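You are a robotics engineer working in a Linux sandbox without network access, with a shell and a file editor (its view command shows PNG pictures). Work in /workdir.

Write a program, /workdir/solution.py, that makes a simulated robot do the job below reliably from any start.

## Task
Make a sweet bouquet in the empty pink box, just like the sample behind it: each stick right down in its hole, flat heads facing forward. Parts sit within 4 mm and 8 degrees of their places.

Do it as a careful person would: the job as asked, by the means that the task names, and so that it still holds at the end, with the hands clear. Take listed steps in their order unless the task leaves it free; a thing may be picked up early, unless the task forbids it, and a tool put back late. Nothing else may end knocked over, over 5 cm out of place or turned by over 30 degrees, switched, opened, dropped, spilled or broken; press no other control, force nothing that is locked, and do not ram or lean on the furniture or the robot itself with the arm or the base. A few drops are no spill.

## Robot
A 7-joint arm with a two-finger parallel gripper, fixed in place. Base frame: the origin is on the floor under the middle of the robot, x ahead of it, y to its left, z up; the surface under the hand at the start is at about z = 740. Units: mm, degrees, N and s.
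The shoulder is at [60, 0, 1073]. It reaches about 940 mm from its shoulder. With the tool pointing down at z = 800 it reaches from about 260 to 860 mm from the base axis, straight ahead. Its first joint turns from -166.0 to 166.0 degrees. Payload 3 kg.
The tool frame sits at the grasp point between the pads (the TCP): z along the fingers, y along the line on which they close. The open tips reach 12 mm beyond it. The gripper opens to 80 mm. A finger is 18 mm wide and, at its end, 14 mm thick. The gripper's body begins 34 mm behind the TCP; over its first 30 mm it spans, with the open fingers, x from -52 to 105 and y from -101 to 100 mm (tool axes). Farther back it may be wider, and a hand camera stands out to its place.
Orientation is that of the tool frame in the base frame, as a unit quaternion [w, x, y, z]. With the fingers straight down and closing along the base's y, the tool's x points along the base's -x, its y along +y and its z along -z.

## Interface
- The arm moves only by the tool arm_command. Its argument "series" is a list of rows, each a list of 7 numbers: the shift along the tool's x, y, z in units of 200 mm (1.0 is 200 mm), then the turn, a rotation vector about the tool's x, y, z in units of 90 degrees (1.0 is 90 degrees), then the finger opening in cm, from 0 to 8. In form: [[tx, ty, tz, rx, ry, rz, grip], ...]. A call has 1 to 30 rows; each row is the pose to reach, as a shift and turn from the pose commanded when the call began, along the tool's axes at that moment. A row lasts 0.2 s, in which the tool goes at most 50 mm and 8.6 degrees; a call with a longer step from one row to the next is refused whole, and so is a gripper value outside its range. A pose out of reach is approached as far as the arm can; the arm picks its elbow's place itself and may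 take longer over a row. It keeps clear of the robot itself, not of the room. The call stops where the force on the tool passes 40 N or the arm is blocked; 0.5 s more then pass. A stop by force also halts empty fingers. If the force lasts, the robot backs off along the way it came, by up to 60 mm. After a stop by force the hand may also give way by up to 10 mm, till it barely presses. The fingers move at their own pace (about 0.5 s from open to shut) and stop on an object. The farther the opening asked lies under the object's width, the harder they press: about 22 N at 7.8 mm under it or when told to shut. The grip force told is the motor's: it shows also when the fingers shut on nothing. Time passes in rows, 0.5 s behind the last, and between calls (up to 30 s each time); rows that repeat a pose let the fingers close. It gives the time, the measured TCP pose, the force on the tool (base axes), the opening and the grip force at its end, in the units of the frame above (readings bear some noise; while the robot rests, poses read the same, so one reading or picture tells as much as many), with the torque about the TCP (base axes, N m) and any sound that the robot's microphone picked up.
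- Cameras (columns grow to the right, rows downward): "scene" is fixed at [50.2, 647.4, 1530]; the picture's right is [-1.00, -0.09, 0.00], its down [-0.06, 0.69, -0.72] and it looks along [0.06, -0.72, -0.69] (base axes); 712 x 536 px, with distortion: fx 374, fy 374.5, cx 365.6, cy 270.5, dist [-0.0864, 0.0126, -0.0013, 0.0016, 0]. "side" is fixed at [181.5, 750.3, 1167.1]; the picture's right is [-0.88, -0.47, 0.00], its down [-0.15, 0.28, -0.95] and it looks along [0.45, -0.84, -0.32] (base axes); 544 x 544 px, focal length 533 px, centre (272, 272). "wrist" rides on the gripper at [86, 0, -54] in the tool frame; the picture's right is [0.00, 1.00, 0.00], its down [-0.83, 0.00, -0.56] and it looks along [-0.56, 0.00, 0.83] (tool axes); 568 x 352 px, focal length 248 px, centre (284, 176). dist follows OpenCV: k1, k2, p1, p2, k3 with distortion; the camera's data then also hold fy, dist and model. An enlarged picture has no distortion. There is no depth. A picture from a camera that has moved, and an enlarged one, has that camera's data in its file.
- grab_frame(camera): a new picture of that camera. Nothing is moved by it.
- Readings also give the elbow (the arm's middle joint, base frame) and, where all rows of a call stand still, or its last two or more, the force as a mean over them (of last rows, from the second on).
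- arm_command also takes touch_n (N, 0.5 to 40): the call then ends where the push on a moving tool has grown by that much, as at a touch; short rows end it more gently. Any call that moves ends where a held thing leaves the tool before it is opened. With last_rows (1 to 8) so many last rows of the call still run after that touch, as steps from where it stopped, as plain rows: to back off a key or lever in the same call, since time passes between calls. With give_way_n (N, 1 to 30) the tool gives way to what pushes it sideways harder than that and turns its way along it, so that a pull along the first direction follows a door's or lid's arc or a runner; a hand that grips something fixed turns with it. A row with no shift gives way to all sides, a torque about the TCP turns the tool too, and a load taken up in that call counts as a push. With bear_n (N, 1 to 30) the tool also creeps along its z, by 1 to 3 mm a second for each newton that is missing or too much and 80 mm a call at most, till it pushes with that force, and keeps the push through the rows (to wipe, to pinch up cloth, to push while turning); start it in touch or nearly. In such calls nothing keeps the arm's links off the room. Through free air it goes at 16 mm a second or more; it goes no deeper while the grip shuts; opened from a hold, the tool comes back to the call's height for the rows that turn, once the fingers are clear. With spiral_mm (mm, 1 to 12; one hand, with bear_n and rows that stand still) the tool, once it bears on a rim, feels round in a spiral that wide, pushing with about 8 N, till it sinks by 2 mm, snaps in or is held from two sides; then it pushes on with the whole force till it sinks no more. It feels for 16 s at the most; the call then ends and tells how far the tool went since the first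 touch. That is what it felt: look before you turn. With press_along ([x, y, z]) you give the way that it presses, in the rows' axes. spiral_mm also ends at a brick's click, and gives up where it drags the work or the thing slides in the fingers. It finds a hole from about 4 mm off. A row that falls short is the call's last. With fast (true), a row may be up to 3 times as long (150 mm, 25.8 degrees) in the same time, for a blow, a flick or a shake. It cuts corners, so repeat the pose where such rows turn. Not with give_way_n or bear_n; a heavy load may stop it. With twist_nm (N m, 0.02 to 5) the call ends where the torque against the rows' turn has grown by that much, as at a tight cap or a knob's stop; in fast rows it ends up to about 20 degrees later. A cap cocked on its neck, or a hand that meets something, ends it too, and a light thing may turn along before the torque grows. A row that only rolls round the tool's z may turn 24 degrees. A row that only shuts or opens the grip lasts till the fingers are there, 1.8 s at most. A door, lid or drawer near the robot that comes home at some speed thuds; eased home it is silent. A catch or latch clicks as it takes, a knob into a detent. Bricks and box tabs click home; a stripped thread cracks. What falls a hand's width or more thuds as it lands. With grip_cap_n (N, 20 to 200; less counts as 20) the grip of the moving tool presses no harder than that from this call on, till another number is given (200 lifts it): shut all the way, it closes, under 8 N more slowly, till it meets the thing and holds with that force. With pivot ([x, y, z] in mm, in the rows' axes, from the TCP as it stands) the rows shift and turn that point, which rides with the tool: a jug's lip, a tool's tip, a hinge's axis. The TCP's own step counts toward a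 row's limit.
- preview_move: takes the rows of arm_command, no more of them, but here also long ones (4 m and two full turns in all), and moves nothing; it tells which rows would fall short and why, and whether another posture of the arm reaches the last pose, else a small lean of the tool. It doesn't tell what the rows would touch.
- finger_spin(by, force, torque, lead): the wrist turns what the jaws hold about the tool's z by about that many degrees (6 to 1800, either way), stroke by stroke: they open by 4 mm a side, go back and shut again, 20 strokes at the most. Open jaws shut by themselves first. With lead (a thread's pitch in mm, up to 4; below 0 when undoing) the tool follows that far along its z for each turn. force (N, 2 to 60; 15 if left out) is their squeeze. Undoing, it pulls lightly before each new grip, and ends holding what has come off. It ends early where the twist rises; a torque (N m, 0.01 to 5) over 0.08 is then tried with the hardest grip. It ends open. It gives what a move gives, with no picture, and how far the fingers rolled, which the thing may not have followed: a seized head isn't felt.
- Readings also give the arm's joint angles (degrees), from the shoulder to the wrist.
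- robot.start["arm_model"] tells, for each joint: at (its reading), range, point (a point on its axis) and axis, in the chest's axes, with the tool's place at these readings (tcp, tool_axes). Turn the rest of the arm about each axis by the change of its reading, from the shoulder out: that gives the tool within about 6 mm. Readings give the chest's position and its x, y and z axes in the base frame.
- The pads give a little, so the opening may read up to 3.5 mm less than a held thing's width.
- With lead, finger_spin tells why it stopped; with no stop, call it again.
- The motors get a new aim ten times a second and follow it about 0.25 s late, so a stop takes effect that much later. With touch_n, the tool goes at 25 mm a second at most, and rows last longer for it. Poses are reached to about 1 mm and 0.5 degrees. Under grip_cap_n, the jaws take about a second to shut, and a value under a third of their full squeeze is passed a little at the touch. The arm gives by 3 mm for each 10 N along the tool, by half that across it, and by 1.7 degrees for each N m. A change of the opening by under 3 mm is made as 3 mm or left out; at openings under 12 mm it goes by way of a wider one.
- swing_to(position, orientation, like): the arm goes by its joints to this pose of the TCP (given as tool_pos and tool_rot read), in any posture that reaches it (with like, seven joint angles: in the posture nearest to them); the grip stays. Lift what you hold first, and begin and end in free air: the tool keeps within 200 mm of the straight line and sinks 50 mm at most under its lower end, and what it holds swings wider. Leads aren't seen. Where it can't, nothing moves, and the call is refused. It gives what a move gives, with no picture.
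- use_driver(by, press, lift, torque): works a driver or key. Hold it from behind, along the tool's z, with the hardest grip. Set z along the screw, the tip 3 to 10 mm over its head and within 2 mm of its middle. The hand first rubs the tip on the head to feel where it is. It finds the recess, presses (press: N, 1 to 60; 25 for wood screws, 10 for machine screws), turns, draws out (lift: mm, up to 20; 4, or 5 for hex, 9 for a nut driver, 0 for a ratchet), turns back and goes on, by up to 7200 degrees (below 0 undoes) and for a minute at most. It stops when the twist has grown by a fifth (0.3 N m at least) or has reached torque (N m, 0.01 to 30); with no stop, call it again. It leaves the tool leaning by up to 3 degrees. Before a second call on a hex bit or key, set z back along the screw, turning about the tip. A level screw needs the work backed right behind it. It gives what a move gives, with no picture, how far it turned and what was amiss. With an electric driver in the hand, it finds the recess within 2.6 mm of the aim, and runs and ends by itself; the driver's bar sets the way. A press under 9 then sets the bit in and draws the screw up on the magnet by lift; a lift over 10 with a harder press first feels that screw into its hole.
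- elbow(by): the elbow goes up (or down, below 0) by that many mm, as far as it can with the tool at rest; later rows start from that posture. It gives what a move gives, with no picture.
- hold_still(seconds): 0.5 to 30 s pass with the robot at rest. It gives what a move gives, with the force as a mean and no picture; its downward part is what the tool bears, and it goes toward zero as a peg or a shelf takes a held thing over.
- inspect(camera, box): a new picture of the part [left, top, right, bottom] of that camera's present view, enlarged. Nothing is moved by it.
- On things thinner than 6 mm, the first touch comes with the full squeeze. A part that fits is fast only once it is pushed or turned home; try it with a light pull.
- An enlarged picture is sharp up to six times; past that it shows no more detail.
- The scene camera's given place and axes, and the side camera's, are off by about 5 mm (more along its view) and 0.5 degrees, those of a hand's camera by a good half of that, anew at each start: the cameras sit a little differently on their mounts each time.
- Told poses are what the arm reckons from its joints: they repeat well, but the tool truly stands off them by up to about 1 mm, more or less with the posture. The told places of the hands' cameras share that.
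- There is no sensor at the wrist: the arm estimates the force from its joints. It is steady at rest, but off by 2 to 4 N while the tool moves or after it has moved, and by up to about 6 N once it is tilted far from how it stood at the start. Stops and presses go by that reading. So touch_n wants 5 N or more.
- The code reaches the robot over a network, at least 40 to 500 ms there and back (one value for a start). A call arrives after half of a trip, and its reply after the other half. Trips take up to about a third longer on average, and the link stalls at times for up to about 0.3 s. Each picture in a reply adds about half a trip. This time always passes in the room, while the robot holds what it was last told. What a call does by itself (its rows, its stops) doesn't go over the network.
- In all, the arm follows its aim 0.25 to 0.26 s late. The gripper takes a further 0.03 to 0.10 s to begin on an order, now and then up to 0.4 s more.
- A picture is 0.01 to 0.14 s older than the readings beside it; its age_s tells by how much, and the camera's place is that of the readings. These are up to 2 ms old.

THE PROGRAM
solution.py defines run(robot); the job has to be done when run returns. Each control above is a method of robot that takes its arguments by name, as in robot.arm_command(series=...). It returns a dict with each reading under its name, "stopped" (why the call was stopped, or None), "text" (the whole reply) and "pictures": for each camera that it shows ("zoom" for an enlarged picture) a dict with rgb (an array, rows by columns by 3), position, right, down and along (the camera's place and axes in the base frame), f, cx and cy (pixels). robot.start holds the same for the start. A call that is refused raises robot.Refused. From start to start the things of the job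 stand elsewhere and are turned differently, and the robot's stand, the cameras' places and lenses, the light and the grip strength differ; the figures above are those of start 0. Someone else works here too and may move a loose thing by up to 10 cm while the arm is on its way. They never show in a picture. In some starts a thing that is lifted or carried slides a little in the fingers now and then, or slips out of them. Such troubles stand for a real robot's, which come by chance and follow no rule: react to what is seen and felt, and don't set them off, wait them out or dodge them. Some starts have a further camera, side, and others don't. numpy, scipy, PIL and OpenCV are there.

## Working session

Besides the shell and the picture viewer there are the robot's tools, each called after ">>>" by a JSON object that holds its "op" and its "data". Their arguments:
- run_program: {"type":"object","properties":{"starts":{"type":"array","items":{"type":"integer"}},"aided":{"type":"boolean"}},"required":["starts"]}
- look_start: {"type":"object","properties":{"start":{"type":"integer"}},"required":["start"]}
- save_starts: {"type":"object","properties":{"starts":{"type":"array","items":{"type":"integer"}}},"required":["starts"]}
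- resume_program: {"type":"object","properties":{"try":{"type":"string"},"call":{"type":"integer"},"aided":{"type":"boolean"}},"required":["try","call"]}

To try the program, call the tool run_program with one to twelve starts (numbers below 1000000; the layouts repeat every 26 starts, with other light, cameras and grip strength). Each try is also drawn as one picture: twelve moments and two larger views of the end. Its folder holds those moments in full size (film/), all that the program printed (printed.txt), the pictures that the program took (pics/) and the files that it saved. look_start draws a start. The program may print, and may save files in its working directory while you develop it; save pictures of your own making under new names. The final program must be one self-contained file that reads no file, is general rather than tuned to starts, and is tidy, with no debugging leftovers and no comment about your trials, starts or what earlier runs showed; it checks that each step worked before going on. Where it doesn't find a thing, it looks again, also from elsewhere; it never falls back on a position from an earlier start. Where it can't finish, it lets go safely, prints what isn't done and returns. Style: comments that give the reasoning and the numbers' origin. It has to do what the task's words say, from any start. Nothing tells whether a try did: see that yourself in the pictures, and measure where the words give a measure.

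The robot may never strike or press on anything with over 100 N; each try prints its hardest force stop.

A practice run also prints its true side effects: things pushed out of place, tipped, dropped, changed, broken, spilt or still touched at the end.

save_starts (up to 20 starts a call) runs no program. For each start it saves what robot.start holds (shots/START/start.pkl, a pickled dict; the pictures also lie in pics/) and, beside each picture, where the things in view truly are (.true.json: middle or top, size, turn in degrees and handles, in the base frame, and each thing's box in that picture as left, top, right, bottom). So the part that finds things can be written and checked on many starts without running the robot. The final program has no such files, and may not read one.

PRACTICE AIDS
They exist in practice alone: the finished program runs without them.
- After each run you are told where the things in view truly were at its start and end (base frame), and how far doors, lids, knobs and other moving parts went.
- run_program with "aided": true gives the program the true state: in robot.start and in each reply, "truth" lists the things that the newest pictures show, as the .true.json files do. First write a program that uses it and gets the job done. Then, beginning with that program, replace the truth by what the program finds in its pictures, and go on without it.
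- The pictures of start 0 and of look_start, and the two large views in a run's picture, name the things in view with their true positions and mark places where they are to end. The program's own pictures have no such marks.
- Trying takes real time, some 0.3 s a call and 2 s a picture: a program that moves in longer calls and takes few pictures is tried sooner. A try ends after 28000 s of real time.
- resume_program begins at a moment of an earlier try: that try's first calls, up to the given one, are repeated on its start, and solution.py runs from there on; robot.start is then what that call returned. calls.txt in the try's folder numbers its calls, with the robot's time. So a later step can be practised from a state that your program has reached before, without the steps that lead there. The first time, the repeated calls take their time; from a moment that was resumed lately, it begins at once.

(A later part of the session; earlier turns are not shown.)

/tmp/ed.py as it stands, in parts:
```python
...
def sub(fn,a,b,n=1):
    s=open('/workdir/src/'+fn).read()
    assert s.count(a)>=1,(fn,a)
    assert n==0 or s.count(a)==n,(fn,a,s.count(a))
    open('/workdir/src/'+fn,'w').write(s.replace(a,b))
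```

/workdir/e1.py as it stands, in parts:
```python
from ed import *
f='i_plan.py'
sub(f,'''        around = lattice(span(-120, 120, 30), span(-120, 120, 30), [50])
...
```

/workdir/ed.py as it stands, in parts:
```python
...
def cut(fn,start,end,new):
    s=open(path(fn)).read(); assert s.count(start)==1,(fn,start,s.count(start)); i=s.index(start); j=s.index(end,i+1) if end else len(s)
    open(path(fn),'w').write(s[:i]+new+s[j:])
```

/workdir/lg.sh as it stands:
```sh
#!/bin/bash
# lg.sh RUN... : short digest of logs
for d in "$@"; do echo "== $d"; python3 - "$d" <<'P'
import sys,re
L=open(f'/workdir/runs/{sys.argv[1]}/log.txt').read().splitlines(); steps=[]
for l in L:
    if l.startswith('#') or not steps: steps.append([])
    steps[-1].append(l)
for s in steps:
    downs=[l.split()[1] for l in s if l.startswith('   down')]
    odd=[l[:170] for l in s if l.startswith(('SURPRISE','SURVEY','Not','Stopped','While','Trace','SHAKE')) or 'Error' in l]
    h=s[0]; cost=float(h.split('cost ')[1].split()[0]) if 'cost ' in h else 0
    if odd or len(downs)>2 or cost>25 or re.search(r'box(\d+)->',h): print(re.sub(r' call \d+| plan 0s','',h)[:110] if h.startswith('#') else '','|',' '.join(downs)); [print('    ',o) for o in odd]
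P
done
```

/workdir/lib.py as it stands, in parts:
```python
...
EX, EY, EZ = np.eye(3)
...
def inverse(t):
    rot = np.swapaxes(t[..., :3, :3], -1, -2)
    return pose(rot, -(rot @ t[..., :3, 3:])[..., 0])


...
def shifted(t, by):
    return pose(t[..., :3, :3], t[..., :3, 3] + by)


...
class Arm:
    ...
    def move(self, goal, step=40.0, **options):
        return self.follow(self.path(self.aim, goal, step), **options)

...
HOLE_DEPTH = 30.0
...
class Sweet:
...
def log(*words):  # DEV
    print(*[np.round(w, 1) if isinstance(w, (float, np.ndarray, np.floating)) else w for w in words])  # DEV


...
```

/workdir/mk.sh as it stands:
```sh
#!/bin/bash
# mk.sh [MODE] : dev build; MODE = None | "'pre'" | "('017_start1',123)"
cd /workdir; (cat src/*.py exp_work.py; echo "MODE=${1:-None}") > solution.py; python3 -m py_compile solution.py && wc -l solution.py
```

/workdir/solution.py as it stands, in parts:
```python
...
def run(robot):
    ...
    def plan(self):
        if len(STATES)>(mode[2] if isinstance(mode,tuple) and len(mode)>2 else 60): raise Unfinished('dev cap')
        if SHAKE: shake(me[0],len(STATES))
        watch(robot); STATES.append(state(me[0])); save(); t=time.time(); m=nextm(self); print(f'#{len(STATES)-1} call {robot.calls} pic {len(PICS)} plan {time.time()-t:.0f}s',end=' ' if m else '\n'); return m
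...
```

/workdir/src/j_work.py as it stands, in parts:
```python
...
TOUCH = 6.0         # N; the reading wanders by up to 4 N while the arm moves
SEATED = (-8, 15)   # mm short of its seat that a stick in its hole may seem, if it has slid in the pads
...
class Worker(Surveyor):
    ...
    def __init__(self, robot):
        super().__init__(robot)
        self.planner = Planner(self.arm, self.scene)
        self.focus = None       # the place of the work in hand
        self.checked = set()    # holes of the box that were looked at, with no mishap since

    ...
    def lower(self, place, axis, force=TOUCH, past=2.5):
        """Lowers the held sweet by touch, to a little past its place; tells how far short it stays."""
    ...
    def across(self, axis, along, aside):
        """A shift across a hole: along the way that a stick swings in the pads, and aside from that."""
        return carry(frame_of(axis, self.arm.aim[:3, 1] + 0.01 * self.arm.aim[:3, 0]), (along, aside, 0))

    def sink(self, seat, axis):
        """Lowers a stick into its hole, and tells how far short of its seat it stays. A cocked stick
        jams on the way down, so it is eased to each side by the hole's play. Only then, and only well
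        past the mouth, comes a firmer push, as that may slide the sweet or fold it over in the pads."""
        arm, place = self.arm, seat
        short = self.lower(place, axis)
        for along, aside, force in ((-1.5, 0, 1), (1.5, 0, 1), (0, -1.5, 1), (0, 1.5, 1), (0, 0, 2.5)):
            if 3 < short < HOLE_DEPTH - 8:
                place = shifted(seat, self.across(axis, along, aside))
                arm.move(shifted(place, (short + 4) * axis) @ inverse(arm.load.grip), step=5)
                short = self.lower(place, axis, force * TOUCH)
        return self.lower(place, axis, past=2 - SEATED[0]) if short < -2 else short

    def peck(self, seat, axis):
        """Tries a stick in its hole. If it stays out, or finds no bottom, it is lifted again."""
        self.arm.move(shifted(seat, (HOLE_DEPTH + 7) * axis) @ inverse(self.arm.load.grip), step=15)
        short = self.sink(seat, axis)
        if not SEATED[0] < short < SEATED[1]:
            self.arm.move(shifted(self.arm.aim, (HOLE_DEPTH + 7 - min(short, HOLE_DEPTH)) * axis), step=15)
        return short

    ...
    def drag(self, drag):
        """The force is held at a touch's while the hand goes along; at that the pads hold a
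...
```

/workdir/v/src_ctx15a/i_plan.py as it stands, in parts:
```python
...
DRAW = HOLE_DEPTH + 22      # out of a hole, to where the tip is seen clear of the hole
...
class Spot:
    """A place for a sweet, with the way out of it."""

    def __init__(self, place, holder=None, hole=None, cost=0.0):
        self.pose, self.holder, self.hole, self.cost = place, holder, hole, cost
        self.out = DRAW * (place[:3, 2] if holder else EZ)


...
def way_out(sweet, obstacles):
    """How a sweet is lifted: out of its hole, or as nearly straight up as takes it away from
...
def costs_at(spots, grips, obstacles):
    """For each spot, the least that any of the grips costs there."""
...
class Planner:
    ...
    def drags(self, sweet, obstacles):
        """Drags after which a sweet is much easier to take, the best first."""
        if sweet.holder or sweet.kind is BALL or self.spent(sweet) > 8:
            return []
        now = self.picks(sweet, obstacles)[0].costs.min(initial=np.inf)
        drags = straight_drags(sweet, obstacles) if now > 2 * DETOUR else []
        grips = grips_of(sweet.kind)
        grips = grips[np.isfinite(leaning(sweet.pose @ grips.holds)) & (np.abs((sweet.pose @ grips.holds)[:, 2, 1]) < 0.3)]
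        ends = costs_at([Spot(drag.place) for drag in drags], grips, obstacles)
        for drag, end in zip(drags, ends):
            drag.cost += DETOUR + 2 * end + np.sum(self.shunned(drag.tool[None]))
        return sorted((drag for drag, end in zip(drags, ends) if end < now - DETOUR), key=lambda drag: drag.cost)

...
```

```bash
cd /workdir && python3 - <<'P'
import glob,re,collections
n=collections.Counter()
for f in sorted(glob.glob('runs/0[3-5]*/log.txt')):
    steps=[]
    for l in open(f):
        if l.startswith('#') or not steps: steps.append([])
        steps[-1].append(l)
    for s in steps:
        d=[float(l.split()[1]) for l in s if l.startswith('   down')]
        m=re.search(r'(ball|swirl|bow|star|toffee) \S+->(box|stand) \S+ (\w+)',s[0])
        if m and d:
            n[m[1]]+=1
            if any(22<=x<28.5 for x in d): print(f[5:-8],m[1],m[2],m[3],d,'FAIL' if any('did not go' in l for l in s) else '')
print(n)
P
```

```text
031_start115 swirl stand edge [30.3, 30.4, 30.3, 27.3] FAIL
032_start2 bow box edge [25.9, -0.3] 
033_start24 bow stand edge [25.5, 5.6, 5.2] 
034_start104 swirl stand edge [25.9, 1.1] 
037_start158 toffee stand edge [27.4, 27.3, 27.1, 26.9, 26.1, -2.5, -9.7] FAIL
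037_start159 ball box ball [25.2, -0.9] 
039_start157 ball stand ball [25.7, 11.6, 9.3] 
040_start193 star box face [24.3, -1.1] 
041_start172 ball stand ball [27.0, 27.0, 32.2, 28.5] FAIL
041_start172 swirl stand edge [27.0, 26.9, -2.4, -10.3] FAIL
041_start176 bow box edge [27.4, 0.7] 
057_start288 bow box edge [24.6, 24.8, 30.3, 24.9] FAIL
057_start293 swirl stand face [24.6, -0.2] 
057_start293 ball box ball [24.7, 0.0] 
057_start293 ball stand ball [27.7, 26.2, 30.4, 24.5] FAIL
057_start296 ball box ball [24.7, -0.8] 
058_start289 bow stand edge [25.5, 25.5, 26.8, 30.7, 30.8, 26.2] FAIL
058_start291 bow box edge [24.6, 0.0] 
Counter({'swirl': 424, 'ball': 341, 'toffee': 263, 'star': 157, 'bow': 62})
```

```bash
cd /workdir && python3 - <<'P'
from ed import *
sub('i_plan.py','''        ends = costs_at([Spot(drag.place) for drag in drags], grips, obstacles)
''','''        outs = [way_out(Sweet(sweet.kind, sweet.colour, drag.place), obstacles) for drag in drags]
        ends = costs_at([Spot(drag.place, out=out) for drag, out in zip(drags, outs)], grips, obstacles)
        ends[[out is None for out in outs]] = np.inf
''')
sub('i_plan.py','''    def __init__(self, place, holder=None, hole=None, cost=0.0):
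        self.pose, self.holder, self.hole, self.cost = place, holder, hole, cost
        self.out = DRAW * (place[:3, 2] if holder else EZ)
''','''    def __init__(self, place, holder=None, hole=None, cost=0.0, out=None):
        self.pose, self.holder, self.hole, self.cost = place, holder, hole, cost
        self.out = DRAW * (place[:3, 2] if holder else EZ) if out is None else out
''')
cut('j_work.py','    def sink(self, seat, axis):','    def peck(self','''    def sink(self, seat, axis):
        """Lowers a stick into its hole, and tells how far short of its seat it stays. One that is
        cocked or off the middle jams in the countersink or further down, so it is eased to each side
        by the hole's play. Only then, and only well past the mouth, comes a firmer push, as that may
        slide the sweet in the pads or fold it over."""
        arm, place = self.arm, seat
        first = short = self.lower(place, axis)
        for along, aside, force in ((-1.5, 0, 1), (1.5, 0, 1), (0, -1.5, 1), (0, 1.5, 1), (0, 0, 2.5)):
            if short > 3 and first < HOLE_DEPTH - (2 if force == 1 else 8):
                place = shifted(seat, self.across(axis, along, aside))
                arm.move(shifted(place, (short + 4) * axis) @ inverse(arm.load.grip), step=5)
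                short = self.lower(place, axis, force * TOUCH)
        return self.lower(place, axis, past=2 - SEATED[0]) if short < -2 else short

''')
P
grep -n "Spot(" src/*.py | wc -l; ls runs/039_start167; grep -n "^#" runs/039_start167/log.txt | tail -8 | cut -c1-120;  timeout 560 ./pa.sh 058_start289:6 11 24 3; grep -h DRAG v/ps/058_start289:6.txt v/ps/11.txt | cut -c1-120
```

```text
6
calls.txt
film
film.png
log.txt
pics
pics.pkl
printed.txt
solution.py
states.pkl
219:#22 call 520 pic 143 plan 8s blue swirl stand8->box 6 face tilt 0 lean 2,12 cost 0.0
228:#23 call 538 pic 147 plan 9s orange toffee stand6->box 11 face tilt 0 lean 2,9 cost 0.0
237:#24 call 556 pic 151 plan 11s gold star stand7->box 10 face tilt 0 lean 2,17 cost 0.0
248:#25 call 575 pic 155 plan 9s pink bow stand4->box 0 edge tilt 15 lean 15,15 cost 3.6
268:#26 call 601 pic 162 plan 9s gold star stand0->box 14 face tilt 0 lean 2,17 cost 0.0
278:#27 call 621 pic 166 plan 9s orange toffee stand2->box 12 face tilt 0 lean 2,2 cost 0.0
287:#28 call 638 pic 170 plan 14s
289:#29 call 668 pic 184 plan 14s
== 058_start289:6 16 moves 40 s drags 0 table 1 emptied 0 unsquared [0] 
== 11 29 moves 127 s drags 3 table 0 emptied 0 unsquared [0] 
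== 24 29 moves 113 s drags 2 table 2 emptied 0 unsquared [0] 
== 3 22 moves 52 s drags 0 table 1 emptied 0 unsquared [0] 
    0 orange toffee DRAG [  5. -30.] lean 30 cost 80.1 8s
    8 blue swirl DRAG [45. 78.] lean 0 cost 32.1 10s
   16 orange toffee DRAG [-138.  116.] lean 20 cost 32.3 3s
```

```bash
cd /workdir && ./mk.sh "('057_start288',415)" && sed -i 's/len(mode)>2 else 60/len(mode)>2 else 0/' solution.py
```

```text
2968 solution.py
```

>>> {"op": "resume_program", "data": {"try": "057_start288", "call": 415, "aided": true}}

```text
start 288: the program ran to its end; ended at 934 s after 34 calls; force stops 0; side effects: none; picture: runs/059_start288/film.png
truly, at the start (base frame, mm): bouquet box middle [646.0, 58.0, 762.0], turned 79.0 degrees; ball lollipop middle [523.0, 403.0, 785.0], turned -84.0 degrees; ball lollipop middle [541.0, 256.0, 785.0], turned -84.0 degrees; swirl lollipop middle [667.0, 488.0, 746.0], turned 72.0 degrees; bow pick middle [594.0, 337.0, 774.0], turned -83.0 degrees; swirl lollipop middle [602.0, 263.0, 806.0], turned -84.0 degrees; toffee pick middle [552.0, 322.0, 810.0], turned 117.0 degrees; star pick middle [654.0, 342.0, 828.0], turned -84.0 degrees; toffee pick middle [690.0, 245.0, 747.0], turned 121.0 degrees; ball lollipop middle [542.0, -108.0, 785.0], turned -90.0 degrees; ball lollipop middle [542.0, -182.0, 785.0], turned -90.0 degrees; ball lollipop middle [417.0, -237.0, 749.0], turned -10.0 degrees; swirl lollipop middle [606.0, -108.0, 806.0], turned -90.0 degrees; swirl lollipop middle [606.0, -256.0, 806.0], turned -90.0 degrees; star pick middle [665.0, -109.0, 828.0], turned -90.0 degrees; toffee pick middle [709.0, -354.0, 747.0], turned 127.0 degrees
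truly, at the end (base frame, mm): bouquet box middle [646.0, 58.0, 762.0], turned 79.0 degrees; ball lollipop middle [656.0, 15.0, 793.0], turned -65.0 degrees; ball lollipop middle [648.0, -22.0, 792.0], turned -144.0 degrees; swirl lollipop middle [626.0, 37.0, 815.0], turned 79.0 degrees; bow pick middle [693.0, 50.0, 783.0], turned -101.0 degrees; swirl lollipop middle [643.0, 128.0, 813.0], turned -101.0 degrees; toffee pick middle [606.0, -109.0, 831.0], turned 121.0 degrees; star pick middle [617.0, 158.0, 833.0], turned 79.0 degrees; toffee pick middle [508.0, 553.0, 747.0], turned -120.0 degrees; ball lollipop middle [663.0, 56.0, 794.0], turned 97.0 degrees; ball lollipop middle [676.0, 133.0, 792.0], turned 98.0 degrees; ball lollipop middle [669.0, 95.0, 793.0], turned -177.0 degrees; swirl lollipop middle [619.0, -6.0, 813.0], turned -101.0 degrees; swirl lollipop middle [634.0, 85.0, 815.0], turned -101.0 degrees; star pick middle [583.0, -24.0, 833.0], turned 79.0 degrees; toffee pick middle [709.0, -354.0, 747.0], turned 127.0 degrees
t 48 MB 183 pics 10 steps 2 surprises 0 unfilled [11, 12, 13] TRUE worst [221.3   8.7  42. ] ['12:175.9/42', '11:131.1/42', '13:221.3/42'] Not done: the orange toffee for hole 13 is not in its place.
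```

```bash
cd /workdir && grep -v "TRUE\|Not done" runs/059_start288/log.txt | cut -c1-150; ./mk.sh "('058_start289',600)" && sed -i 's/len(mode)>2 else 60/len(mode)>2 else 0/' solution.py
```

```text
   check 3 100.0 [ 1.8 -2.5  0.5] 0
   check 5 100.0 [ 2.6  1.9 -0.9] 0
   check 1 92.5 [-1.8 -0.6  0.2] 0
   check 2 99.2 [-2.  -2.8  0.4] 0
   check 4 98.3 [2.4 0.5 0.2] 0
   check 6 70.8 [-3.6 -1.5  0.3] 0.6
   check 8 65.8 [4.4 0.8 0.1] -0.3
   check 9 59.7 [ 3.3 -0.5  0.3] 0.3
   check 7 70.8 [-4.  -0.6  0. ] 0.5
   check 10 80.4 [-2.8  0.4 -0.2] -1.3
   check 14 88.2 [ 3.1 -0.4 -0.4] 1.0
#0 call 422 pic 3 plan 2s pink bow stand4->box 0 edge tilt 15 lean 15,15 cost 3.8
   holder True [1.  0.1] 0.1
   sight 61.1 [ 0.2  0.1 -0.1] [-0.2 -0.1 -0.1]
   shut True 44.5 45.0 [ 1.  -0.2  0.1] [-0.2  0.1  0.1]
   load True turn [-0.5 -0.4  0.1] tip [-0.3  0.4  0.1] w 45.0 at [-80.  40.  60.]
   holder True [ 0.3 -0.3] 0.0
   down 0.4 True [ 1.  -0.7  0.6]
   sight 61.1 [-0.1  0.1  0.2] [ 0.1 -0.1 -0.2]
   check 3 99.2 [ 1.7 -2.5  0.2] 0
   check 5 99.2 [ 2.9  1.9 -1.5] 0
   check 1 95.8 [-2.  -0.5 -0.1] 0
   check 2 99.2 [-2.2 -2.8  0.2] 0
   check 4 99.2 [ 2.4  0.6 -0.2] 0
   check 6 75.8 [-3.7 -1.4  0.2] 0.6
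   check 8 65.0 [ 4.4  0.8 -0. ] -0.2
   check 9 59.7 [ 3.6 -0.3  0.1] 0.2
   check 7 70.8 [-4.3 -0.5 -0.1] 1.0
   check 10 76.3 [-3.2  0.5 -0.5] -2.0
   check 14 82.5 [ 3.8 -0.1 -0.8] 1.1
   check 0 63.8 [-0.   1.3  0.2] 0.1
Stopped: dev cap.
2968 solution.py
```

>>> {"op": "resume_program", "data": {"try": "058_start289", "call": 600, "aided": true}}

```text
start 289: the program ran to its end; ended at 1659 s after 37 calls; force stops 0; side effects: none; picture: runs/060_start289/film.png
truly, at the start (base frame, mm): bouquet box middle [478.0, 373.0, 762.0], turned -135.0 degrees; ball lollipop middle [202.0, 672.0, 785.0], turned -52.0 degrees; ball lollipop middle [291.0, 554.0, 785.0], turned -52.0 degrees; swirl lollipop middle [250.0, 708.0, 806.0], turned -52.0 degrees; bow pick middle [296.0, 650.0, 774.0], turned -52.0 degrees; swirl lollipop middle [342.0, 592.0, 806.0], turned -52.0 degrees; toffee pick middle [299.0, 745.0, 831.0], turned -52.0 degrees; star pick middle [345.0, 686.0, 828.0], turned -52.0 degrees; toffee pick middle [388.0, 628.0, 831.0], turned -52.0 degrees; ball lollipop middle [552.0, 269.0, 785.0], turned -42.0 degrees; ball lollipop middle [608.0, 219.0, 785.0], turned -42.0 degrees; ball lollipop middle [535.0, 90.0, 753.0], turned 32.0 degrees; swirl lollipop middle [786.0, 389.0, 746.0], turned -176.0 degrees; swirl lollipop middle [776.0, 224.0, 782.0], turned -130.0 degrees; star pick middle [635.0, 359.0, 828.0], turned -42.0 degrees; toffee pick middle [813.0, 274.0, 747.0], turned -4.0 degrees
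truly, at the end (base frame, mm): bouquet box middle [478.0, 373.0, 762.0], turned -135.0 degrees; ball lollipop middle [496.0, 413.0, 793.0], turned -42.0 degrees; ball lollipop middle [412.0, 328.0, 792.0], turned 63.0 degrees; swirl lollipop middle [506.0, 380.0, 815.0], turned -135.0 degrees; bow pick middle [607.0, 223.0, 774.0], turned -132.0 degrees; swirl lollipop middle [442.0, 314.0, 813.0], turned -135.0 degrees; toffee pick middle [510.0, 337.0, 840.0], turned -135.0 degrees; star pick middle [447.0, 275.0, 833.0], turned -135.0 degrees; toffee pick middle [546.0, 375.0, 839.0], turned -135.0 degrees; ball lollipop middle [467.0, 383.0, 794.0], turned -135.0 degrees; ball lollipop middle [523.0, 441.0, 792.0], turned -41.0 degrees; ball lollipop middle [439.0, 355.0, 793.0], turned -117.0 degrees; swirl lollipop middle [538.0, 410.0, 813.0], turned 45.0 degrees; swirl lollipop middle [473.0, 345.0, 815.0], turned -135.0 degrees; star pick middle [577.0, 406.0, 833.0], turned -135.0 degrees; toffee pick middle [478.0, 305.0, 839.0], turned -135.0 degrees
t 67 MB 181 pics 7 steps 2 surprises 0 unfilled [0] TRUE worst [245.9   4.    3. ] ['0:245.9/3'] Not done: the pink bow for hole 0 is not in its place.
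```

```bash
cd /workdir && grep -v "TRUE\|Not done" runs/060_start289/log.txt | cut -c1-150; ./mk.sh
```

```text
      settle 49.9 38.2
      settle 51.7 51.7
   check 3 99.2 [ 1.5  2.9 -0.1] 0
   check 1 100.0 [-2.3  0.1 -1. ] 0
   check 5 99.2 [ 3.2  1.4 -1.6] 0
   check 2 99.2 [-2.6  0.7 -0.3] 0
   check 4 100.0 [ 3.   1.8 -0.4] 0
   check 8 89.2 [ 4.7  0.3 -0.1] -1.0
   check 6 63.7 [-4.   0.2  0. ] -0.5
   check 9 64.4 [ 3.6 -1.2 -0.9] 0.0
   check 7 84.2 [-4.1 -2.4  0. ] -0.1
   check 10 61.9 [-2.6  0.3 -0.1] -1.3
   check 11 71.3 [-4.  -0.5 -0.5] 0.0
   check 12 73.3 [ 2.6  2.1 -0.6] -1.2
   check 14 85.0 [ 2.3 -0.5 -0.1] 2.1
   check 13 59.8 [ 4.5  0.7 -0.4] -0.6
#0 call 609 pic 3 plan 3s pink bow stand4->stand 1 edge tilt 0 lean 0,0 cost 15.3
      settle 54.7 16.7
   holder True [ 0.5 -0.2] 0.4
   sight 67.5 [0.2 0.1 0. ] [-0.2 -0.  -0.2]
   shut True 44.5 45.0 [ 2.5  0.1 -0.6] [-0.2 -0.4  0.4]
   load False turn [0. 0. 0.] tip [0. 0. 0.] w 45.0 at [ 0.  0. -0.]
   holder True [-0.2 -0.4] 0.1
      stop 27.8 [0.4 1.8 0.5]
   down 25.1 True [ 0.6  1.5 -1.1]
      stop 27.6 [ 2.   1.4 -1.7]
   down 24.9 True [ 1.6  1.9 -1.3]
      stop 27.9 [ 3.1 -0.3 -1.4]
   down 0.2 True [1.4 2.8 0.4]
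   sight 55.0 [-0.5  0.6  0.6] [ 0.9 -0.1 -0.1]
Stopped: dev cap.
2968 solution.py
```

```bash
cd /workdir; rm -rf v/src_ctx15a; cp -r src v/src_ctx15a; ./mk.sh
```

```text
2968 solution.py
```

>>> {"op": "run_program", "data": {"starts": [295,298,299,300,301,302], "aided": true}}

```text
start 295: the program ran to its end; ended at 1447 s after 586 calls; force stops 0; side effects: none; picture: runs/061_start295/film.png
truly, at the start (base frame, mm): bouquet box middle [591.0, 391.0, 762.0], turned 83.0 degrees; ball lollipop middle [306.0, 636.0, 785.0], turned -50.0 degrees; ball lollipop middle [403.0, 523.0, 785.0], turned -50.0 degrees; swirl lollipop middle [354.0, 675.0, 806.0], turned -50.0 degrees; bow pick middle [402.0, 619.0, 774.0], turned -50.0 degrees; swirl lollipop middle [515.0, 611.0, 782.0], turned -107.0 degrees; toffee pick middle [402.0, 714.0, 831.0], turned -50.0 degrees; star pick middle [449.0, 657.0, 828.0], turned -50.0 degrees; toffee pick middle [587.0, 569.0, 747.0], turned 84.0 degrees; ball lollipop middle [656.0, 216.0, 785.0], turned -42.0 degrees; ball lollipop middle [710.0, 166.0, 785.0], turned -42.0 degrees; ball lollipop middle [765.0, 117.0, 785.0], turned -42.0 degrees; swirl lollipop middle [834.0, 296.0, 746.0], turned 63.0 degrees; swirl lollipop middle [807.0, 162.0, 806.0], turned -42.0 degrees; star pick middle [740.0, 306.0, 828.0], turned -42.0 degrees; toffee pick middle [850.0, 342.0, 747.0], turned 80.0 degrees
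truly, at the end (base frame, mm): bouquet box middle [591.0, 391.0, 762.0], turned 83.0 degrees; ball lollipop middle [613.0, 429.0, 793.0], turned 6.0 degrees; ball lollipop middle [616.0, 468.0, 792.0], turned -78.0 degrees; swirl lollipop middle [578.0, 417.0, 815.0], turned 83.0 degrees; bow pick middle [639.0, 386.0, 783.0], turned -97.0 degrees; swirl lollipop middle [583.0, 460.0, 813.0], turned 83.0 degrees; toffee pick middle [539.0, 348.0, 839.0], turned -97.0 degrees; star pick middle [534.0, 305.0, 833.0], turned -97.0 degrees; toffee pick middle [545.0, 400.0, 840.0], turned 83.0 degrees; ball lollipop middle [608.0, 390.0, 794.0], turned 79.0 degrees; ball lollipop middle [598.0, 311.0, 792.0], turned -175.0 degrees; ball lollipop middle [603.0, 349.0, 793.0], turned -64.0 degrees; swirl lollipop middle [568.0, 325.0, 813.0], turned -97.0 degrees; swirl lollipop middle [572.0, 369.0, 815.0], turned -96.0 degrees; star pick middle [556.0, 488.0, 833.0], turned 84.0 degrees; toffee pick middle [551.0, 445.0, 839.0], turned -97.0 degrees
t 1628 MB 493 pics 148 steps 29 surprises 2 unfilled [] TRUE worst [3.5 3.  1. ] [] The bouquet is made: 15 sweets stand as in the sample.

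start 298: the program ran to its end; ended at 1121 s after 501 calls; force stops 0; side effects: none; picture: runs/061_start298/film.png
truly, at the start (base frame, mm): bouquet box middle [663.0, -102.0, 762.0], turned -86.0 degrees; ball lollipop middle [548.0, 205.0, 785.0], turned -93.0 degrees; ball lollipop middle [540.0, 57.0, 785.0], turned -93.0 degrees; swirl lollipop middle [608.0, 201.0, 806.0], turned -93.0 degrees; bow pick middle [605.0, 128.0, 774.0], turned -93.0 degrees; swirl lollipop middle [602.0, 54.0, 806.0], turned -93.0 degrees; toffee pick middle [874.0, 318.0, 747.0], turned -88.0 degrees; star pick middle [665.0, 123.0, 828.0], turned -93.0 degrees; toffee pick middle [661.0, 50.0, 831.0], turned -93.0 degrees; ball lollipop middle [542.0, -308.0, 785.0], turned -90.0 degrees; ball lollipop middle [542.0, -382.0, 785.0], turned -90.0 degrees; ball lollipop middle [501.0, -483.0, 753.0], turned -14.0 degrees; swirl lollipop middle [606.0, -308.0, 806.0], turned -90.0 degrees; swirl lollipop middle [606.0, -456.0, 806.0], turned -90.0 degrees; star pick middle [666.0, -309.0, 828.0], turned -90.0 degrees; toffee pick middle [698.0, -466.0, 747.0], turned 159.0 degrees
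truly, at the end (base frame, mm): bouquet box middle [663.0, -102.0, 762.0], turned -86.0 degrees; ball lollipop middle [650.0, -143.0, 793.0], turned 120.0 degrees; ball lollipop middle [641.0, -24.0, 792.0], turned -80.0 degrees; swirl lollipop middle [681.0, -125.0, 815.0], turned 94.0 degrees; bow pick middle [615.0, -105.0, 783.0], turned 94.0 degrees; swirl lollipop middle [675.0, -33.0, 813.0], turned -87.0 degrees; toffee pick middle [713.0, -147.0, 839.0], turned -86.0 degrees; star pick middle [704.0, -6.0, 833.0], turned 94.0 degrees; toffee pick middle [707.0, -50.0, 839.0], turned 94.0 degrees; ball lollipop middle [647.0, -104.0, 794.0], turned -64.0 degrees; ball lollipop middle [652.0, -181.0, 792.0], turned -83.0 degrees; ball lollipop middle [645.0, -62.0, 793.0], turned 112.0 degrees; swirl lollipop middle [684.0, -168.0, 813.0], turned 94.0 degrees; swirl lollipop middle [678.0, -76.0, 815.0], turned -86.0 degrees; star pick middle [717.0, -191.0, 833.0], turned -87.0 degrees; toffee pick middle [710.0, -102.0, 840.0], turned -86.0 degrees
t 1327 MB 449 pics 127 steps 24 surprises 0 unfilled [] TRUE worst [3.1 3.  1. ] [] The bouquet is made: 15 sweets stand as in the sample.

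start 299: the program ran to its end; ended at 1315 s after 642 calls; force stops 0; side effects: none; picture: runs/061_start299/film.png
truly, at the start (base frame, mm): bouquet box middle [633.0, -122.0, 762.0], turned -113.0 degrees; ball lollipop middle [542.0, 216.0, 785.0], turned -90.0 degrees; ball lollipop middle [544.0, 68.0, 785.0], turned -90.0 degrees; swirl lollipop middle [580.0, 330.0, 746.0], turned -61.0 degrees; bow pick middle [605.0, 142.0, 774.0], turned -90.0 degrees; swirl lollipop middle [606.0, 68.0, 806.0], turned -90.0 degrees; toffee pick middle [665.0, 215.0, 831.0], turned -90.0 degrees; star pick middle [665.0, 141.0, 828.0], turned -90.0 degrees; toffee pick middle [665.0, 68.0, 831.0], turned -90.0 degrees; ball lollipop middle [542.0, -296.0, 785.0], turned -91.0 degrees; ball lollipop middle [541.0, -370.0, 785.0], turned -91.0 degrees; ball lollipop middle [384.0, -378.0, 753.0], turned -87.0 degrees; swirl lollipop middle [698.0, -339.0, 774.0], turned 31.0 degrees; swirl lollipop middle [651.0, -540.0, 746.0], turned 106.0 degrees; star pick middle [665.0, -298.0, 828.0], turned -91.0 degrees; toffee pick middle [761.0, -364.0, 747.0], turned 6.0 degrees
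truly, at the end (base frame, mm): bouquet box middle [633.0, -122.0, 762.0], turned -113.0 degrees; ball lollipop middle [635.0, -79.0, 793.0], turned -104.0 degrees; ball lollipop middle [650.0, -43.0, 792.0], turned -29.0 degrees; swirl lollipop middle [658.0, -106.0, 815.0], turned 66.0 degrees; bow pick middle [590.0, -103.0, 783.0], turned 67.0 degrees; swirl lollipop middle [675.0, -66.0, 813.0], turned -113.0 degrees; toffee pick middle [696.0, -96.0, 839.0], turned 66.0 degrees; star pick middle [713.0, -56.0, 833.0], turned 66.0 degrees; toffee pick middle [676.0, -144.0, 840.0], turned -114.0 degrees; ball lollipop middle [619.0, -117.0, 794.0], turned 79.0 degrees; ball lollipop middle [588.0, -188.0, 792.0], turned 72.0 degrees; ball lollipop middle [603.0, -152.0, 793.0], turned -38.0 degrees; swirl lollipop middle [622.0, -191.0, 813.0], turned 66.0 degrees; swirl lollipop middle [638.0, -150.0, 815.0], turned -113.0 degrees; star pick middle [640.0, -225.0, 833.0], turned 66.0 degrees; toffee pick middle [657.0, -185.0, 839.0], turned 66.0 degrees
t 1585 MB 517 pics 147 steps 27 surprises 1 unfilled [] TRUE worst [3.3 3.  1. ] [] The bouquet is made: 15 sweets stand as in the sample.

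start 300: the program ran to its end; ended at 1028 s after 462 calls; force stops 0; side effects: none; picture: runs/061_start300/film.png
truly, at the start (base frame, mm): bouquet box middle [606.0, -21.0, 762.0], turned -86.0 degrees; ball lollipop middle [563.0, 340.0, 785.0], turned -95.0 degrees; ball lollipop middle [551.0, 192.0, 785.0], turned -95.0 degrees; swirl lollipop middle [624.0, 333.0, 806.0], turned -95.0 degrees; bow pick middle [619.0, 260.0, 774.0], turned -95.0 degrees; swirl lollipop middle [613.0, 187.0, 806.0], turned -95.0 degrees; toffee pick middle [685.0, 327.0, 831.0], turned -95.0 degrees; star pick middle [679.0, 253.0, 828.0], turned -95.0 degrees; toffee pick middle [707.0, 95.0, 747.0], turned -85.0 degrees; ball lollipop middle [519.0, -207.0, 785.0], turned -85.0 degrees; ball lollipop middle [525.0, -281.0, 785.0], turned -85.0 degrees; ball lollipop middle [531.0, -354.0, 785.0], turned -85.0 degrees; swirl lollipop middle [582.0, -202.0, 806.0], turned -85.0 degrees; swirl lollipop middle [594.0, -349.0, 806.0], turned -85.0 degrees; star pick middle [642.0, -198.0, 828.0], turned -85.0 degrees; toffee pick middle [817.0, -276.0, 747.0], turned 2.0 degrees
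truly, at the end (base frame, mm): bouquet box middle [606.0, -21.0, 762.0], turned -86.0 degrees; ball lollipop middle [593.0, -63.0, 793.0], turned -143.0 degrees; ball lollipop middle [595.0, -101.0, 792.0], turned 118.0 degrees; swirl lollipop middle [623.0, -45.0, 815.0], turned -86.0 degrees; bow pick middle [559.0, -25.0, 783.0], turned 93.0 degrees; swirl lollipop middle [618.0, 47.0, 813.0], turned -86.0 degrees; toffee pick middle [650.0, 30.0, 839.0], turned -87.0 degrees; star pick middle [660.0, -111.0, 833.0], turned -86.0 degrees; toffee pick middle [654.0, -22.0, 840.0], turned 94.0 degrees; ball lollipop middle [589.0, -24.0, 794.0], turned -78.0 degrees; ball lollipop middle [586.0, 57.0, 792.0], turned -68.0 degrees; ball lollipop middle [587.0, 18.0, 793.0], turned -60.0 degrees; swirl lollipop middle [626.0, -88.0, 813.0], turned -86.0 degrees; swirl lollipop middle [621.0, 4.0, 815.0], turned -87.0 degrees; star pick middle [648.0, 74.0, 833.0], turned 94.0 degrees; toffee pick middle [656.0, -67.0, 839.0], turned 94.0 degrees
t 1233 MB 463 pics 118 steps 23 surprises 0 unfilled [] TRUE worst [4.1 4.  1. ] ['12:4.1/0'] The bouquet is made: 15 sweets stand as in the sample.

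start 301: the program ran to its end; ended at 1008 s after 490 calls; force stops 0; side effects: none; picture: runs/061_start301/film.png
truly, at the start (base frame, mm): bouquet box middle [433.0, 459.0, 762.0], turned -173.0 degrees; ball lollipop middle [129.0, 679.0, 785.0], turned -44.0 degrees; ball lollipop middle [236.0, 576.0, 785.0], turned -44.0 degrees; swirl lollipop middle [173.0, 722.0, 806.0], turned -44.0 degrees; bow pick middle [226.0, 672.0, 774.0], turned -44.0 degrees; swirl lollipop middle [280.0, 621.0, 806.0], turned -44.0 degrees; toffee pick middle [216.0, 766.0, 831.0], turned -44.0 degrees; star pick middle [269.0, 714.0, 828.0], turned -44.0 degrees; toffee pick middle [321.0, 663.0, 831.0], turned -44.0 degrees; ball lollipop middle [531.0, 307.0, 785.0], turned -45.0 degrees; ball lollipop middle [583.0, 255.0, 785.0], turned -45.0 degrees; ball lollipop middle [635.0, 143.0, 753.0], turned 75.0 degrees; swirl lollipop middle [671.0, 345.0, 806.0], turned 135.0 degrees; swirl lollipop middle [680.0, 247.0, 806.0], turned -45.0 degrees; star pick middle [617.0, 395.0, 828.0], turned -45.0 degrees; toffee pick middle [807.0, 346.0, 747.0], turned 96.0 degrees
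truly, at the end (base frame, mm): bouquet box middle [433.0, 459.0, 762.0], turned -173.0 degrees; ball lollipop middle [391.0, 470.0, 793.0], turned 24.0 degrees; ball lollipop middle [353.0, 466.0, 792.0], turned 13.0 degrees; swirl lollipop middle [411.0, 440.0, 815.0], turned 7.0 degrees; bow pick middle [426.0, 508.0, 783.0], turned -173.0 degrees; swirl lollipop middle [368.0, 435.0, 813.0], turned 7.0 degrees; toffee pick middle [487.0, 419.0, 839.0], turned 7.0 degrees; star pick middle [347.0, 402.0, 833.0], turned 7.0 degrees; toffee pick middle [436.0, 411.0, 840.0], turned 7.0 degrees; ball lollipop middle [430.0, 476.0, 794.0], turned -170.0 degrees; ball lollipop middle [510.0, 485.0, 792.0], turned -118.0 degrees; ball lollipop middle [471.0, 480.0, 793.0], turned -124.0 degrees; swirl lollipop middle [503.0, 452.0, 813.0], turned 7.0 degrees; swirl lollipop middle [459.0, 447.0, 815.0], turned -173.0 degrees; star pick middle [531.0, 424.0, 833.0], turned -173.0 degrees; toffee pick middle [391.0, 407.0, 839.0], turned -173.0 degrees
t 1091 MB 472 pics 127 steps 24 surprises 1 unfilled [] TRUE worst [3.1 3.  0. ] [] The bouquet is made: 15 sweets stand as in the sample.

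start 302: the program ran to its end; ended at 1749 s after 786 calls; force stops 0; side effects: sb star7 broken; picture: runs/061_start302/film.png
truly, at the start (base frame, mm): bouquet box middle [554.0, -103.0, 762.0], turned 149.0 degrees; ball lollipop middle [531.0, 266.0, 785.0], turned -88.0 degrees; ball lollipop middle [535.0, 118.0, 785.0], turned -88.0 degrees; swirl lollipop middle [613.0, 405.0, 746.0], turned 138.0 degrees; bow pick middle [594.0, 194.0, 774.0], turned -88.0 degrees; swirl lollipop middle [597.0, 120.0, 806.0], turned -88.0 degrees; toffee pick middle [652.0, 269.0, 831.0], turned -88.0 degrees; star pick middle [655.0, 195.0, 828.0], turned -88.0 degrees; toffee pick middle [656.0, 122.0, 831.0], turned -88.0 degrees; ball lollipop middle [543.0, -253.0, 785.0], turned -91.0 degrees; ball lollipop middle [542.0, -327.0, 785.0], turned -91.0 degrees; ball lollipop middle [403.0, -387.0, 753.0], turned 128.0 degrees; swirl lollipop middle [606.0, -254.0, 806.0], turned -91.0 degrees; swirl lollipop middle [576.0, -503.0, 746.0], turned 150.0 degrees; star pick middle [666.0, -256.0, 828.0], turned -91.0 degrees; toffee pick middle [664.0, -403.0, 831.0], turned -91.0 degrees
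truly, at the end (base frame, mm): bouquet box middle [554.0, -103.0, 762.0], turned 149.0 degrees; ball lollipop middle [597.0, -110.0, 793.0], turned 52.0 degrees; ball lollipop middle [630.0, -130.0, 792.0], turned -33.0 degrees; swirl lollipop middle [567.0, -128.0, 815.0], turned 149.0 degrees; bow pick middle [578.0, -61.0, 783.0], turned -31.0 degrees; swirl lollipop middle [604.0, -151.0, 813.0], turned -32.0 degrees; toffee pick middle [528.0, -140.0, 840.0], turned -31.0 degrees; star pick middle [613.0, -193.0, 831.0], turned -31.0 degrees; toffee pick middle [572.0, -167.0, 839.0], turned -32.0 degrees; ball lollipop middle [561.0, -89.0, 794.0], turned 58.0 degrees; ball lollipop middle [495.0, -48.0, 792.0], turned -23.0 degrees; ball lollipop middle [528.0, -67.0, 793.0], turned 14.0 degrees; swirl lollipop middle [488.0, -80.0, 813.0], turned -31.0 degrees; swirl lollipop middle [525.0, -103.0, 815.0], turned 149.0 degrees; star pick middle [450.0, -95.0, 833.0], turned -31.0 degrees; toffee pick middle [488.0, -117.0, 839.0], turned -31.0 degrees
t 2341 MB 1120 pics 228 steps 28 surprises 4 unfilled [] TRUE worst [7.2 6.  1. ] ['10:7.2/0'] The bouquet is made: 15 sweets stand as in the sample.
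```

```bash
cd /workdir; ./lg.sh $(cd runs; ls -d 061_*) | grep -v "SURVEY\|^ |\|box[0-9]*->box.* | -\?[01]\.[0-9]$" | cut -c1-150
```

```text
== 061_start295
#0 pic 32 plan 19s orange toffee DRAG [ 3. 20.] lean 20 cost 44.3 | 
#2 pic 39 plan 25s orange toffee DRAG [-15.  26.] lean 10 cost 28.3 | 
#3 pic 42 plan 14s blue swirl DRAG [20.  0.] lean 10 cost 54.4 | 
#4 pic 45 plan 14s orange toffee loose->stand 4 long tilt 90 lean 40,90 cost 35.5 | -2.0 -2.1
#8 pic 61 plan 5s red ball stand6->box 5 ball tilt 0 lean 1,14 cost 0.0 | 
     SURPRISE a red ball slipped in or out of the fingers
#10 pic 74 plan 11s blue swirl DRAG [-69.  58.] lean 30 cost 53.8 | 
#11 pic 77 plan 16s orange toffee DRAG [-30.  52.] lean 10 cost 28.8 | 
     SURPRISE a orange toffee is not as it should be
#14 pic 91 plan 6s orange toffee loose->stand 0 edge tilt 70 lean 20,70 cost 26.9 | -1.8
#19 pic 108 plan 11s blue swirl loose->table None stick tilt 90 lean 0,0 cost 41.5 | 6.0
== 061_start298
#8 pic 63 plan 6s orange toffee DRAG [-60. 104.] lean 20 cost 28.4 | 
== 061_start299
#1 pic 38 plan 4s orange toffee DRAG [16. 89.] lean 30 cost 45.1 | 
#2 pic 41 plan 4s orange toffee loose->stand 3 long tilt 90 lean 10,90 cost 26.2 | -1.9
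#7 pic 61 plan 3s yellow ball loose->stand 6 ball tilt 75 lean 16,75 cost 11.9 | 
     SURPRISE a yellow ball is no longer where it was
#9 pic 71 plan 1s yellow ball stand6->box 4 ball tilt 0 lean 1,7 cost 0.0 | 4.0 4.1 3.9 4.0 3.9 4.0
#10 pic 78 plan 6s pink swirl DRAG [-28.  10.] lean 20 cost 33.0 | 
#16 pic 97 plan 3s pink swirl loose->stand 2 edge tilt 90 lean 0,90 cost 24.1 | 32.0 30.1 30.3 30.2 30.3 30.1 30.3 30.3 30.2 30.3 30.2 30.4 12.9 14.0 
== 061_start300
#6 pic 54 plan 5s orange toffee DRAG [-92. -77.] lean 10 cost 46.0 | 
== 061_start301
#18 pic 102 plan 1s orange toffee stand0->box 13 face tilt 0 lean 1,9 cost 0.0 | 
     SURPRISE a orange toffee did not come up (stopped in row 6: the held thing left the tool; the commanded pose is now the measured one)
== 061_start302
#4 pic 47 plan 5s yellow ball loose->stand 8 ball tilt 90 lean 8,90 cost 16.2 | 
     SURPRISE the arm was stopped on its way (stopped in row 10: the held thing left the tool; the commanded pose is now the measured one)
#12 pic 76 plan 7s pink swirl loose->box 7 stick tilt 75 lean 19,75 cost 16.4 | 31.9 29.9 29.8 -0.2
#16 pic 97 plan 3s gold star stand1->box 10 face tilt 0 lean 2,17 cost 0.0 | 35.8 30.5 -1.4
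     SURPRISE a gold star is no longer where it was
#21 pic 127 plan 4s gold star loose->stand 1 edge tilt 80 lean 10,80 cost 17.9 | 
     SURPRISE the fingers did not get a gold star between them
#22 pic 136 plan 6s gold star loose->stand 5 face tilt 90 lean 5,90 cost 18.3 | 6.4 6.3 6.3 6.4 6.5 6.4
#23 pic 140 plan 1s gold star stand5->box 10 face tilt 0 lean 2,17 cost 0.0 | 
     SURPRISE a gold star is not as it should be
```

```bash
cd /workdir; awk "/^#16 /,/^#27 /" runs/061_start302/log.txt | grep -v "   check [1-9] \|settle" | cut -c1-190
```

```text
#16 call 398 pic 97 plan 3s gold star stand1->box 10 face tilt 0 lean 2,17 cost 0.0
   holder True [0.4 0.5] 0.1
   sight 82.5 [ 0.6 -0.3 -0. ] [ 0.2 -0.1  0.2]
   shut True 12.0 12.0 [-1.1 -0.1  2.2] [ 0.4 -0.2  0. ]
   load True turn [ 0.1 -9.   0. ] tip [-23.3  -0.3  -1.9] w 12.0 at [  0. -40.   0.]
   holder True [0.2 0.3] 0.1
   down 35.8 True [-0.5  0.   3.7]
   load True turn [  0.1 -10.4   0. ] tip [-28.   -0.3  -2.6] w 12.0 at [ -0. -40.  -0.]
   holder True [ 0. -0.] 0.0
      stop 32.9 [-1.4  1.4  0.3]
   down 30.5 True [-2.6  1.9  0.6]
      stop 19.6 [0.8 0.  1.5]
   down -1.4 False [ 1.6 -0.1  1.6]
SURPRISE a gold star is no longer where it was
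SURVEY [ 622.1 -198.5  891. ] pics 103 108 27 s lacking [] ['gold star [ 766. -259.  747.] q0.72']
      TRUE moved star pick [717.0, -228.0, 746.0] yaw -123.0 tilt 90 101
#17 call 447 pic 111 plan 4s gold star stand2->box 14 face tilt 15 lean 16,2 cost 0.5
   holder True [-0.7 -1. ] 0.1
   sight 97.5 [-0.1 -0.6 -0.1] [-0.1 -0.3  0. ]
   shut True 12.0 12.0 [-0.5  2.6  2.1] [ 0.3 -0.9  0.6]
   load True turn [0.  0.4 0. ] tip [0.9 0.  0.2] w 12.0 at [ -0. -40.  -0.]
   holder True [-0.1 -0.8] 0.1
   down -2.0 False [-0.8  1.4  4.4]
   sight 92.5 [-2.4  0.6 -0.8] [-0.3  1.1 -0.5]
      TRUE moved star pick [450.0, -95.0, 833.0] yaw -31.0 tilt 18 269
#18 call 463 pic 115 plan 2s orange toffee stand0->box 11 face tilt 0 lean 1,9 cost 0.0
   holder True [ 0.4 -1.3] 0.0
   sight 95.0 [-0.6  0.2  0. ] [-0.3  0.1  0.6]
   shut True 14.1 14.0 [-1.  -0.8  2.2] [-0.3 -0.1 -0.2]
   load True turn [0.2 0.4 0. ] tip [ 0.9 -0.6 -0. ] w 14.1 at [  0. -40.  -0.]
   holder True [0.1 1.2] 0.0
   down -1.6 False [ 1.  -0.1  2.9]
   sight 72.5 [ 1.5  0.4 -0.3] [ 0.5 -0.5 -0.5]
      TRUE moved toffee pick [572.0, -167.0, 839.0] yaw -32.0 tilt 11 253
#19 call 481 pic 119 plan 3s orange toffee stand2->box 12 face tilt 0 lean 2,2 cost 0.0
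   holder True [ 0.4 -0.2] 0.1
   sight 75.0 [-1.   0.7  0. ] [-0.4  0.3 -0.1]
   shut True 14.1 14.0 [-1.6  1.4  2.3] [-0.6  0.1  0.7]
   load True turn [0.1 0.7 0. ] tip [ 1.9 -0.3 -0. ] w 14.1 at [  0. -40.   0.]
   holder True [ 0.3 -0.2] 0.0
   down -1.1 False [-0.7 -0.9  3.9]
   sight 82.5 [0.2 2.2 0. ] [ 0.8  0.4 -0.2]
      TRUE moved toffee pick [527.0, -140.0, 840.0] yaw -31.0 tilt 3 52
#20 call 498 pic 123 plan 2s orange toffee stand0->box 13 face tilt 0 lean 2,9 cost 0.0
   holder True [0.6 0.6] 0.1
   sight 87.5 [ 0.7 -0.8 -0. ] [ 0.2 -0.3 -0.2]
   shut True 13.5 14.0 [0.6 1.2 3.2] [-0.6 -0.1  0.1]
   load True turn [-0.1  0.4  0. ] tip [ 0.9  0.3 -0. ] w 14.1 at [ -0. -40.   0.]
   holder True [ 0.3 -0.2] 0.0
   down -2.3 False [-0.4 -0.6  1.9]
   down -2.4 True [-0.3 -0.7  1.7]
   sight 85.2 [-1.3  1.  -0.2] [0.1 0.7 0.1]
      TRUE moved toffee pick [488.0, -117.0, 839.0] yaw -31.0 tilt 11 45
#21 call 515 pic 127 plan 4s gold star loose->stand 1 edge tilt 80 lean 10,80 cost 17.9
   sight 91.2 [ 0.2 -1.2 -0. ] [-0.  -0.2 -0. ]
   shut True 17.7 46.0 [0.8 2.2 1.5] [ 0.5  0.1 -0.5]
SURPRISE the fingers did not get a gold star between them
SURVEY [ 765.6 -259.1  746.8] pics 128 133 32 s lacking [] ['gold star [ 766. -260.  748.] q0.31']
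   check 14 87.7 [ 2.6  0.5 -0.2] 1.4
   check 11 66.0 [-3.9 -1.3 -0.4] 1.7
   check 12 74.2 [ 2.9 -2.5  0.1] 1.5
   check 13 70.3 [ 4.3 -1.3  0.1] 1.4
#22 call 543 pic 136 plan 6s gold star loose->stand 5 face tilt 90 lean 5,90 cost 18.3
   sight 27.5 [ 0.4 -0.3 -0.1] [-0.   0.4  0. ]
   shut True 12.3 12.0 [0.9 2.2 3.5] [ 0.5 -0.2 -0.5]
   load False turn [0. 0. 0.] tip [0. 0. 0.] w 12.5 at [ 0. -0.  0.]
   holder True [-0.5 -0.4] 0.3
      stop 8.8 [-1.5 -2.5  5.4]
   down 6.4 True [-1.2 -2.4  2.8]
      stop 8.8 [-3.1 -4.3  3.2]
   down 6.3 True [-3.5 -3.8  2.9]
      stop 8.7 [-3.6 -3.6  2.2]
   down 6.3 True [-3.2 -3.9  2. ]
      stop 8.8 [-1.3 -2.8  2. ]
   down 6.4 True [-1.1 -2.7  1.8]
      stop 9.0 [-3.4 -3.   2.3]
   down 6.5 True [-3.  -3.4  2.1]
      stop 8.7 [-2.1 -2.1  2.5]
   down 6.4 True [-2.1 -2.1  2.9]
   sight 23.5 [ 4.4  3.7 -0.2] [2.4 0.4 0.1]
      TRUE moved star pick [598.0, 267.0, 828.0] yaw -146.0 tilt 5 391
#23 call 580 pic 140 plan 1s gold star stand5->box 10 face tilt 0 lean 2,17 cost 0.0
   holder True [0. 1.] 0.1
   sight 15.0 [-0.4  0.8  0. ] [0.  0.4 0. ]
SURPRISE a gold star is not as it should be
SURVEY [597.2 272.4 886.6] pics 141 211 820 s lacking [] []
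   check 14 95.2 [ 2.4  0.4 -1.4] 0.5
   check 11 63.0 [-4.2 -0.9 -1.9] 1.2
   check 12 58.3 [ 2.8 -2.2 -2.2] 2.1
   check 13 63.6 [ 5.  -0.7 -2.3] 1.3
#24 call 735 pic 214 plan 1s gold star stand5->box 10 face tilt 0 lean 5,17 cost 0.0
   holder True [ 1.2 -1. ] 0.0
   sight 65.1 [-0.  0. -0.] [-0.  -0.  -0.3]
   shut True 12.0 12.0 [-0.9  0.   3.1] [ 1.  -0.6  0.6]
   load True turn [0.1 0.  0. ] tip [ 0.  -0.3 -0. ] w 12.0 at [ -0. -40.   0.]
   holder True [-0.4  0.4] 0.1
   down -1.8 False [2.1 0.  2. ]
   sight 55.3 [ 1.   0.7 -0.2] [ 0.4 -0.2  0.4]
   check 14 None [ 2.4  0.4 -1.4] 0.5
   check 11 65.1 [-4.  -0.8 -2. ] 2.0
   check 12 65.0 [ 2.8 -2.4 -2.1] 1.3
   check 13 61.0 [ 4.7 -0.9 -2.1] 1.3
   check 10 20.8 [-1.4 -3.1 -0. ] -0.1
      TRUE moved star pick [613.0, -193.0, 831.0] yaw -31.0 tilt 23 190
#25 call 760 pic 221 plan 0s pink bow stand4->box 0 edge tilt 30 lean 30,30 cost 7.5
   holder True [0.6 0.1] 0.6
   sight 71.1 [ 0.  -0.   0.1] [ 0.1 -0.   0.1]
   shut True 44.5 45.0 [ 0.1 -0.2  3.6] [ 0.1  0.4 -0. ]
   load False turn [0. 0. 0.] tip [0. 0. 0.] w 45.0 at [ 0. 40.  0.]
   holder True [ 0.5 -1.1] 0.0
      stop 3.7 [-1.3  0.4  3.9]
   down 1.1 True [-2.7  0.8  4.2]
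   sight 76.3 [ 0. -0.  0.] [ 0.  -0.  -0.1]
   check 14 90.0 [ 2.3  0.5 -1.4] 0.7
   check 11 63.4 [-4.7 -0.6 -2.1] 1.6
   check 12 60.8 [ 2.7 -2.3 -2. ] 2.1
   check 13 64.6 [ 5.  -0.7 -2. ] 1.1
   check 10 24.0 [-1.8 -3.1 -0. ] -0.6
   check 0 58.3 [-0.   0.6 -0. ] 0.7
      TRUE moved bow pick [578.0, -61.0, 783.0] yaw -31.0 tilt 3 256
#26 call 785 pic 228 plan 0s
The bouquet is made: 15 sweets stand as in the sample.
   TRUE 5 red ball [ 0.8 -0.2 -1.8] tilt 2.0 yaw 0
   TRUE 1 red ball [-0.8 -0.6 -1.8] tilt 2.0 yaw 0
   TRUE 4 yellow ball [ 1.9 -1.2 -1. ] tilt 3.0 yaw 0
   TRUE 3 green ball [ 1.3  0.4 -0. ] tilt 4.0 yaw 0
   TRUE 2 yellow ball [-1.2 -0.4 -1. ] tilt 3.0 yaw 0
   TRUE 13 orange toffee [ 2.7 -0.7 -0.4] tilt 2.3 yaw 0.0
   TRUE 0 pink bow [ 1.4 -0.4  0.5] tilt 3.0 yaw 0.0
   TRUE 14 gold star [ 1.7  0.4 -1.8] tilt 1.0 yaw 0.0
   TRUE 6 blue swirl [-1.5 -1.1 -1.3] tilt 2.0 yaw -1.0
   TRUE 11 orange toffee [-2.4 -1.8 -0.4] tilt 2.3 yaw -1.0
   TRUE 10 gold star [-6.  -0.9 -3.8] tilt 6.0 yaw 0.0
   TRUE 12 orange toffee [ 2.9 -1.9  0. ] tilt 3.0 yaw 0.0
   TRUE 9 blue swirl [ 2.1 -1.2 -1.3] tilt 2.0 yaw 0.0
   TRUE 8 pink swirl [ 2.7 -0.9  0.1] tilt 3.0 yaw 0.0
   TRUE 7 pink swirl [-2.  -1.4  0.1] tilt 3.0 yaw 0.0
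```

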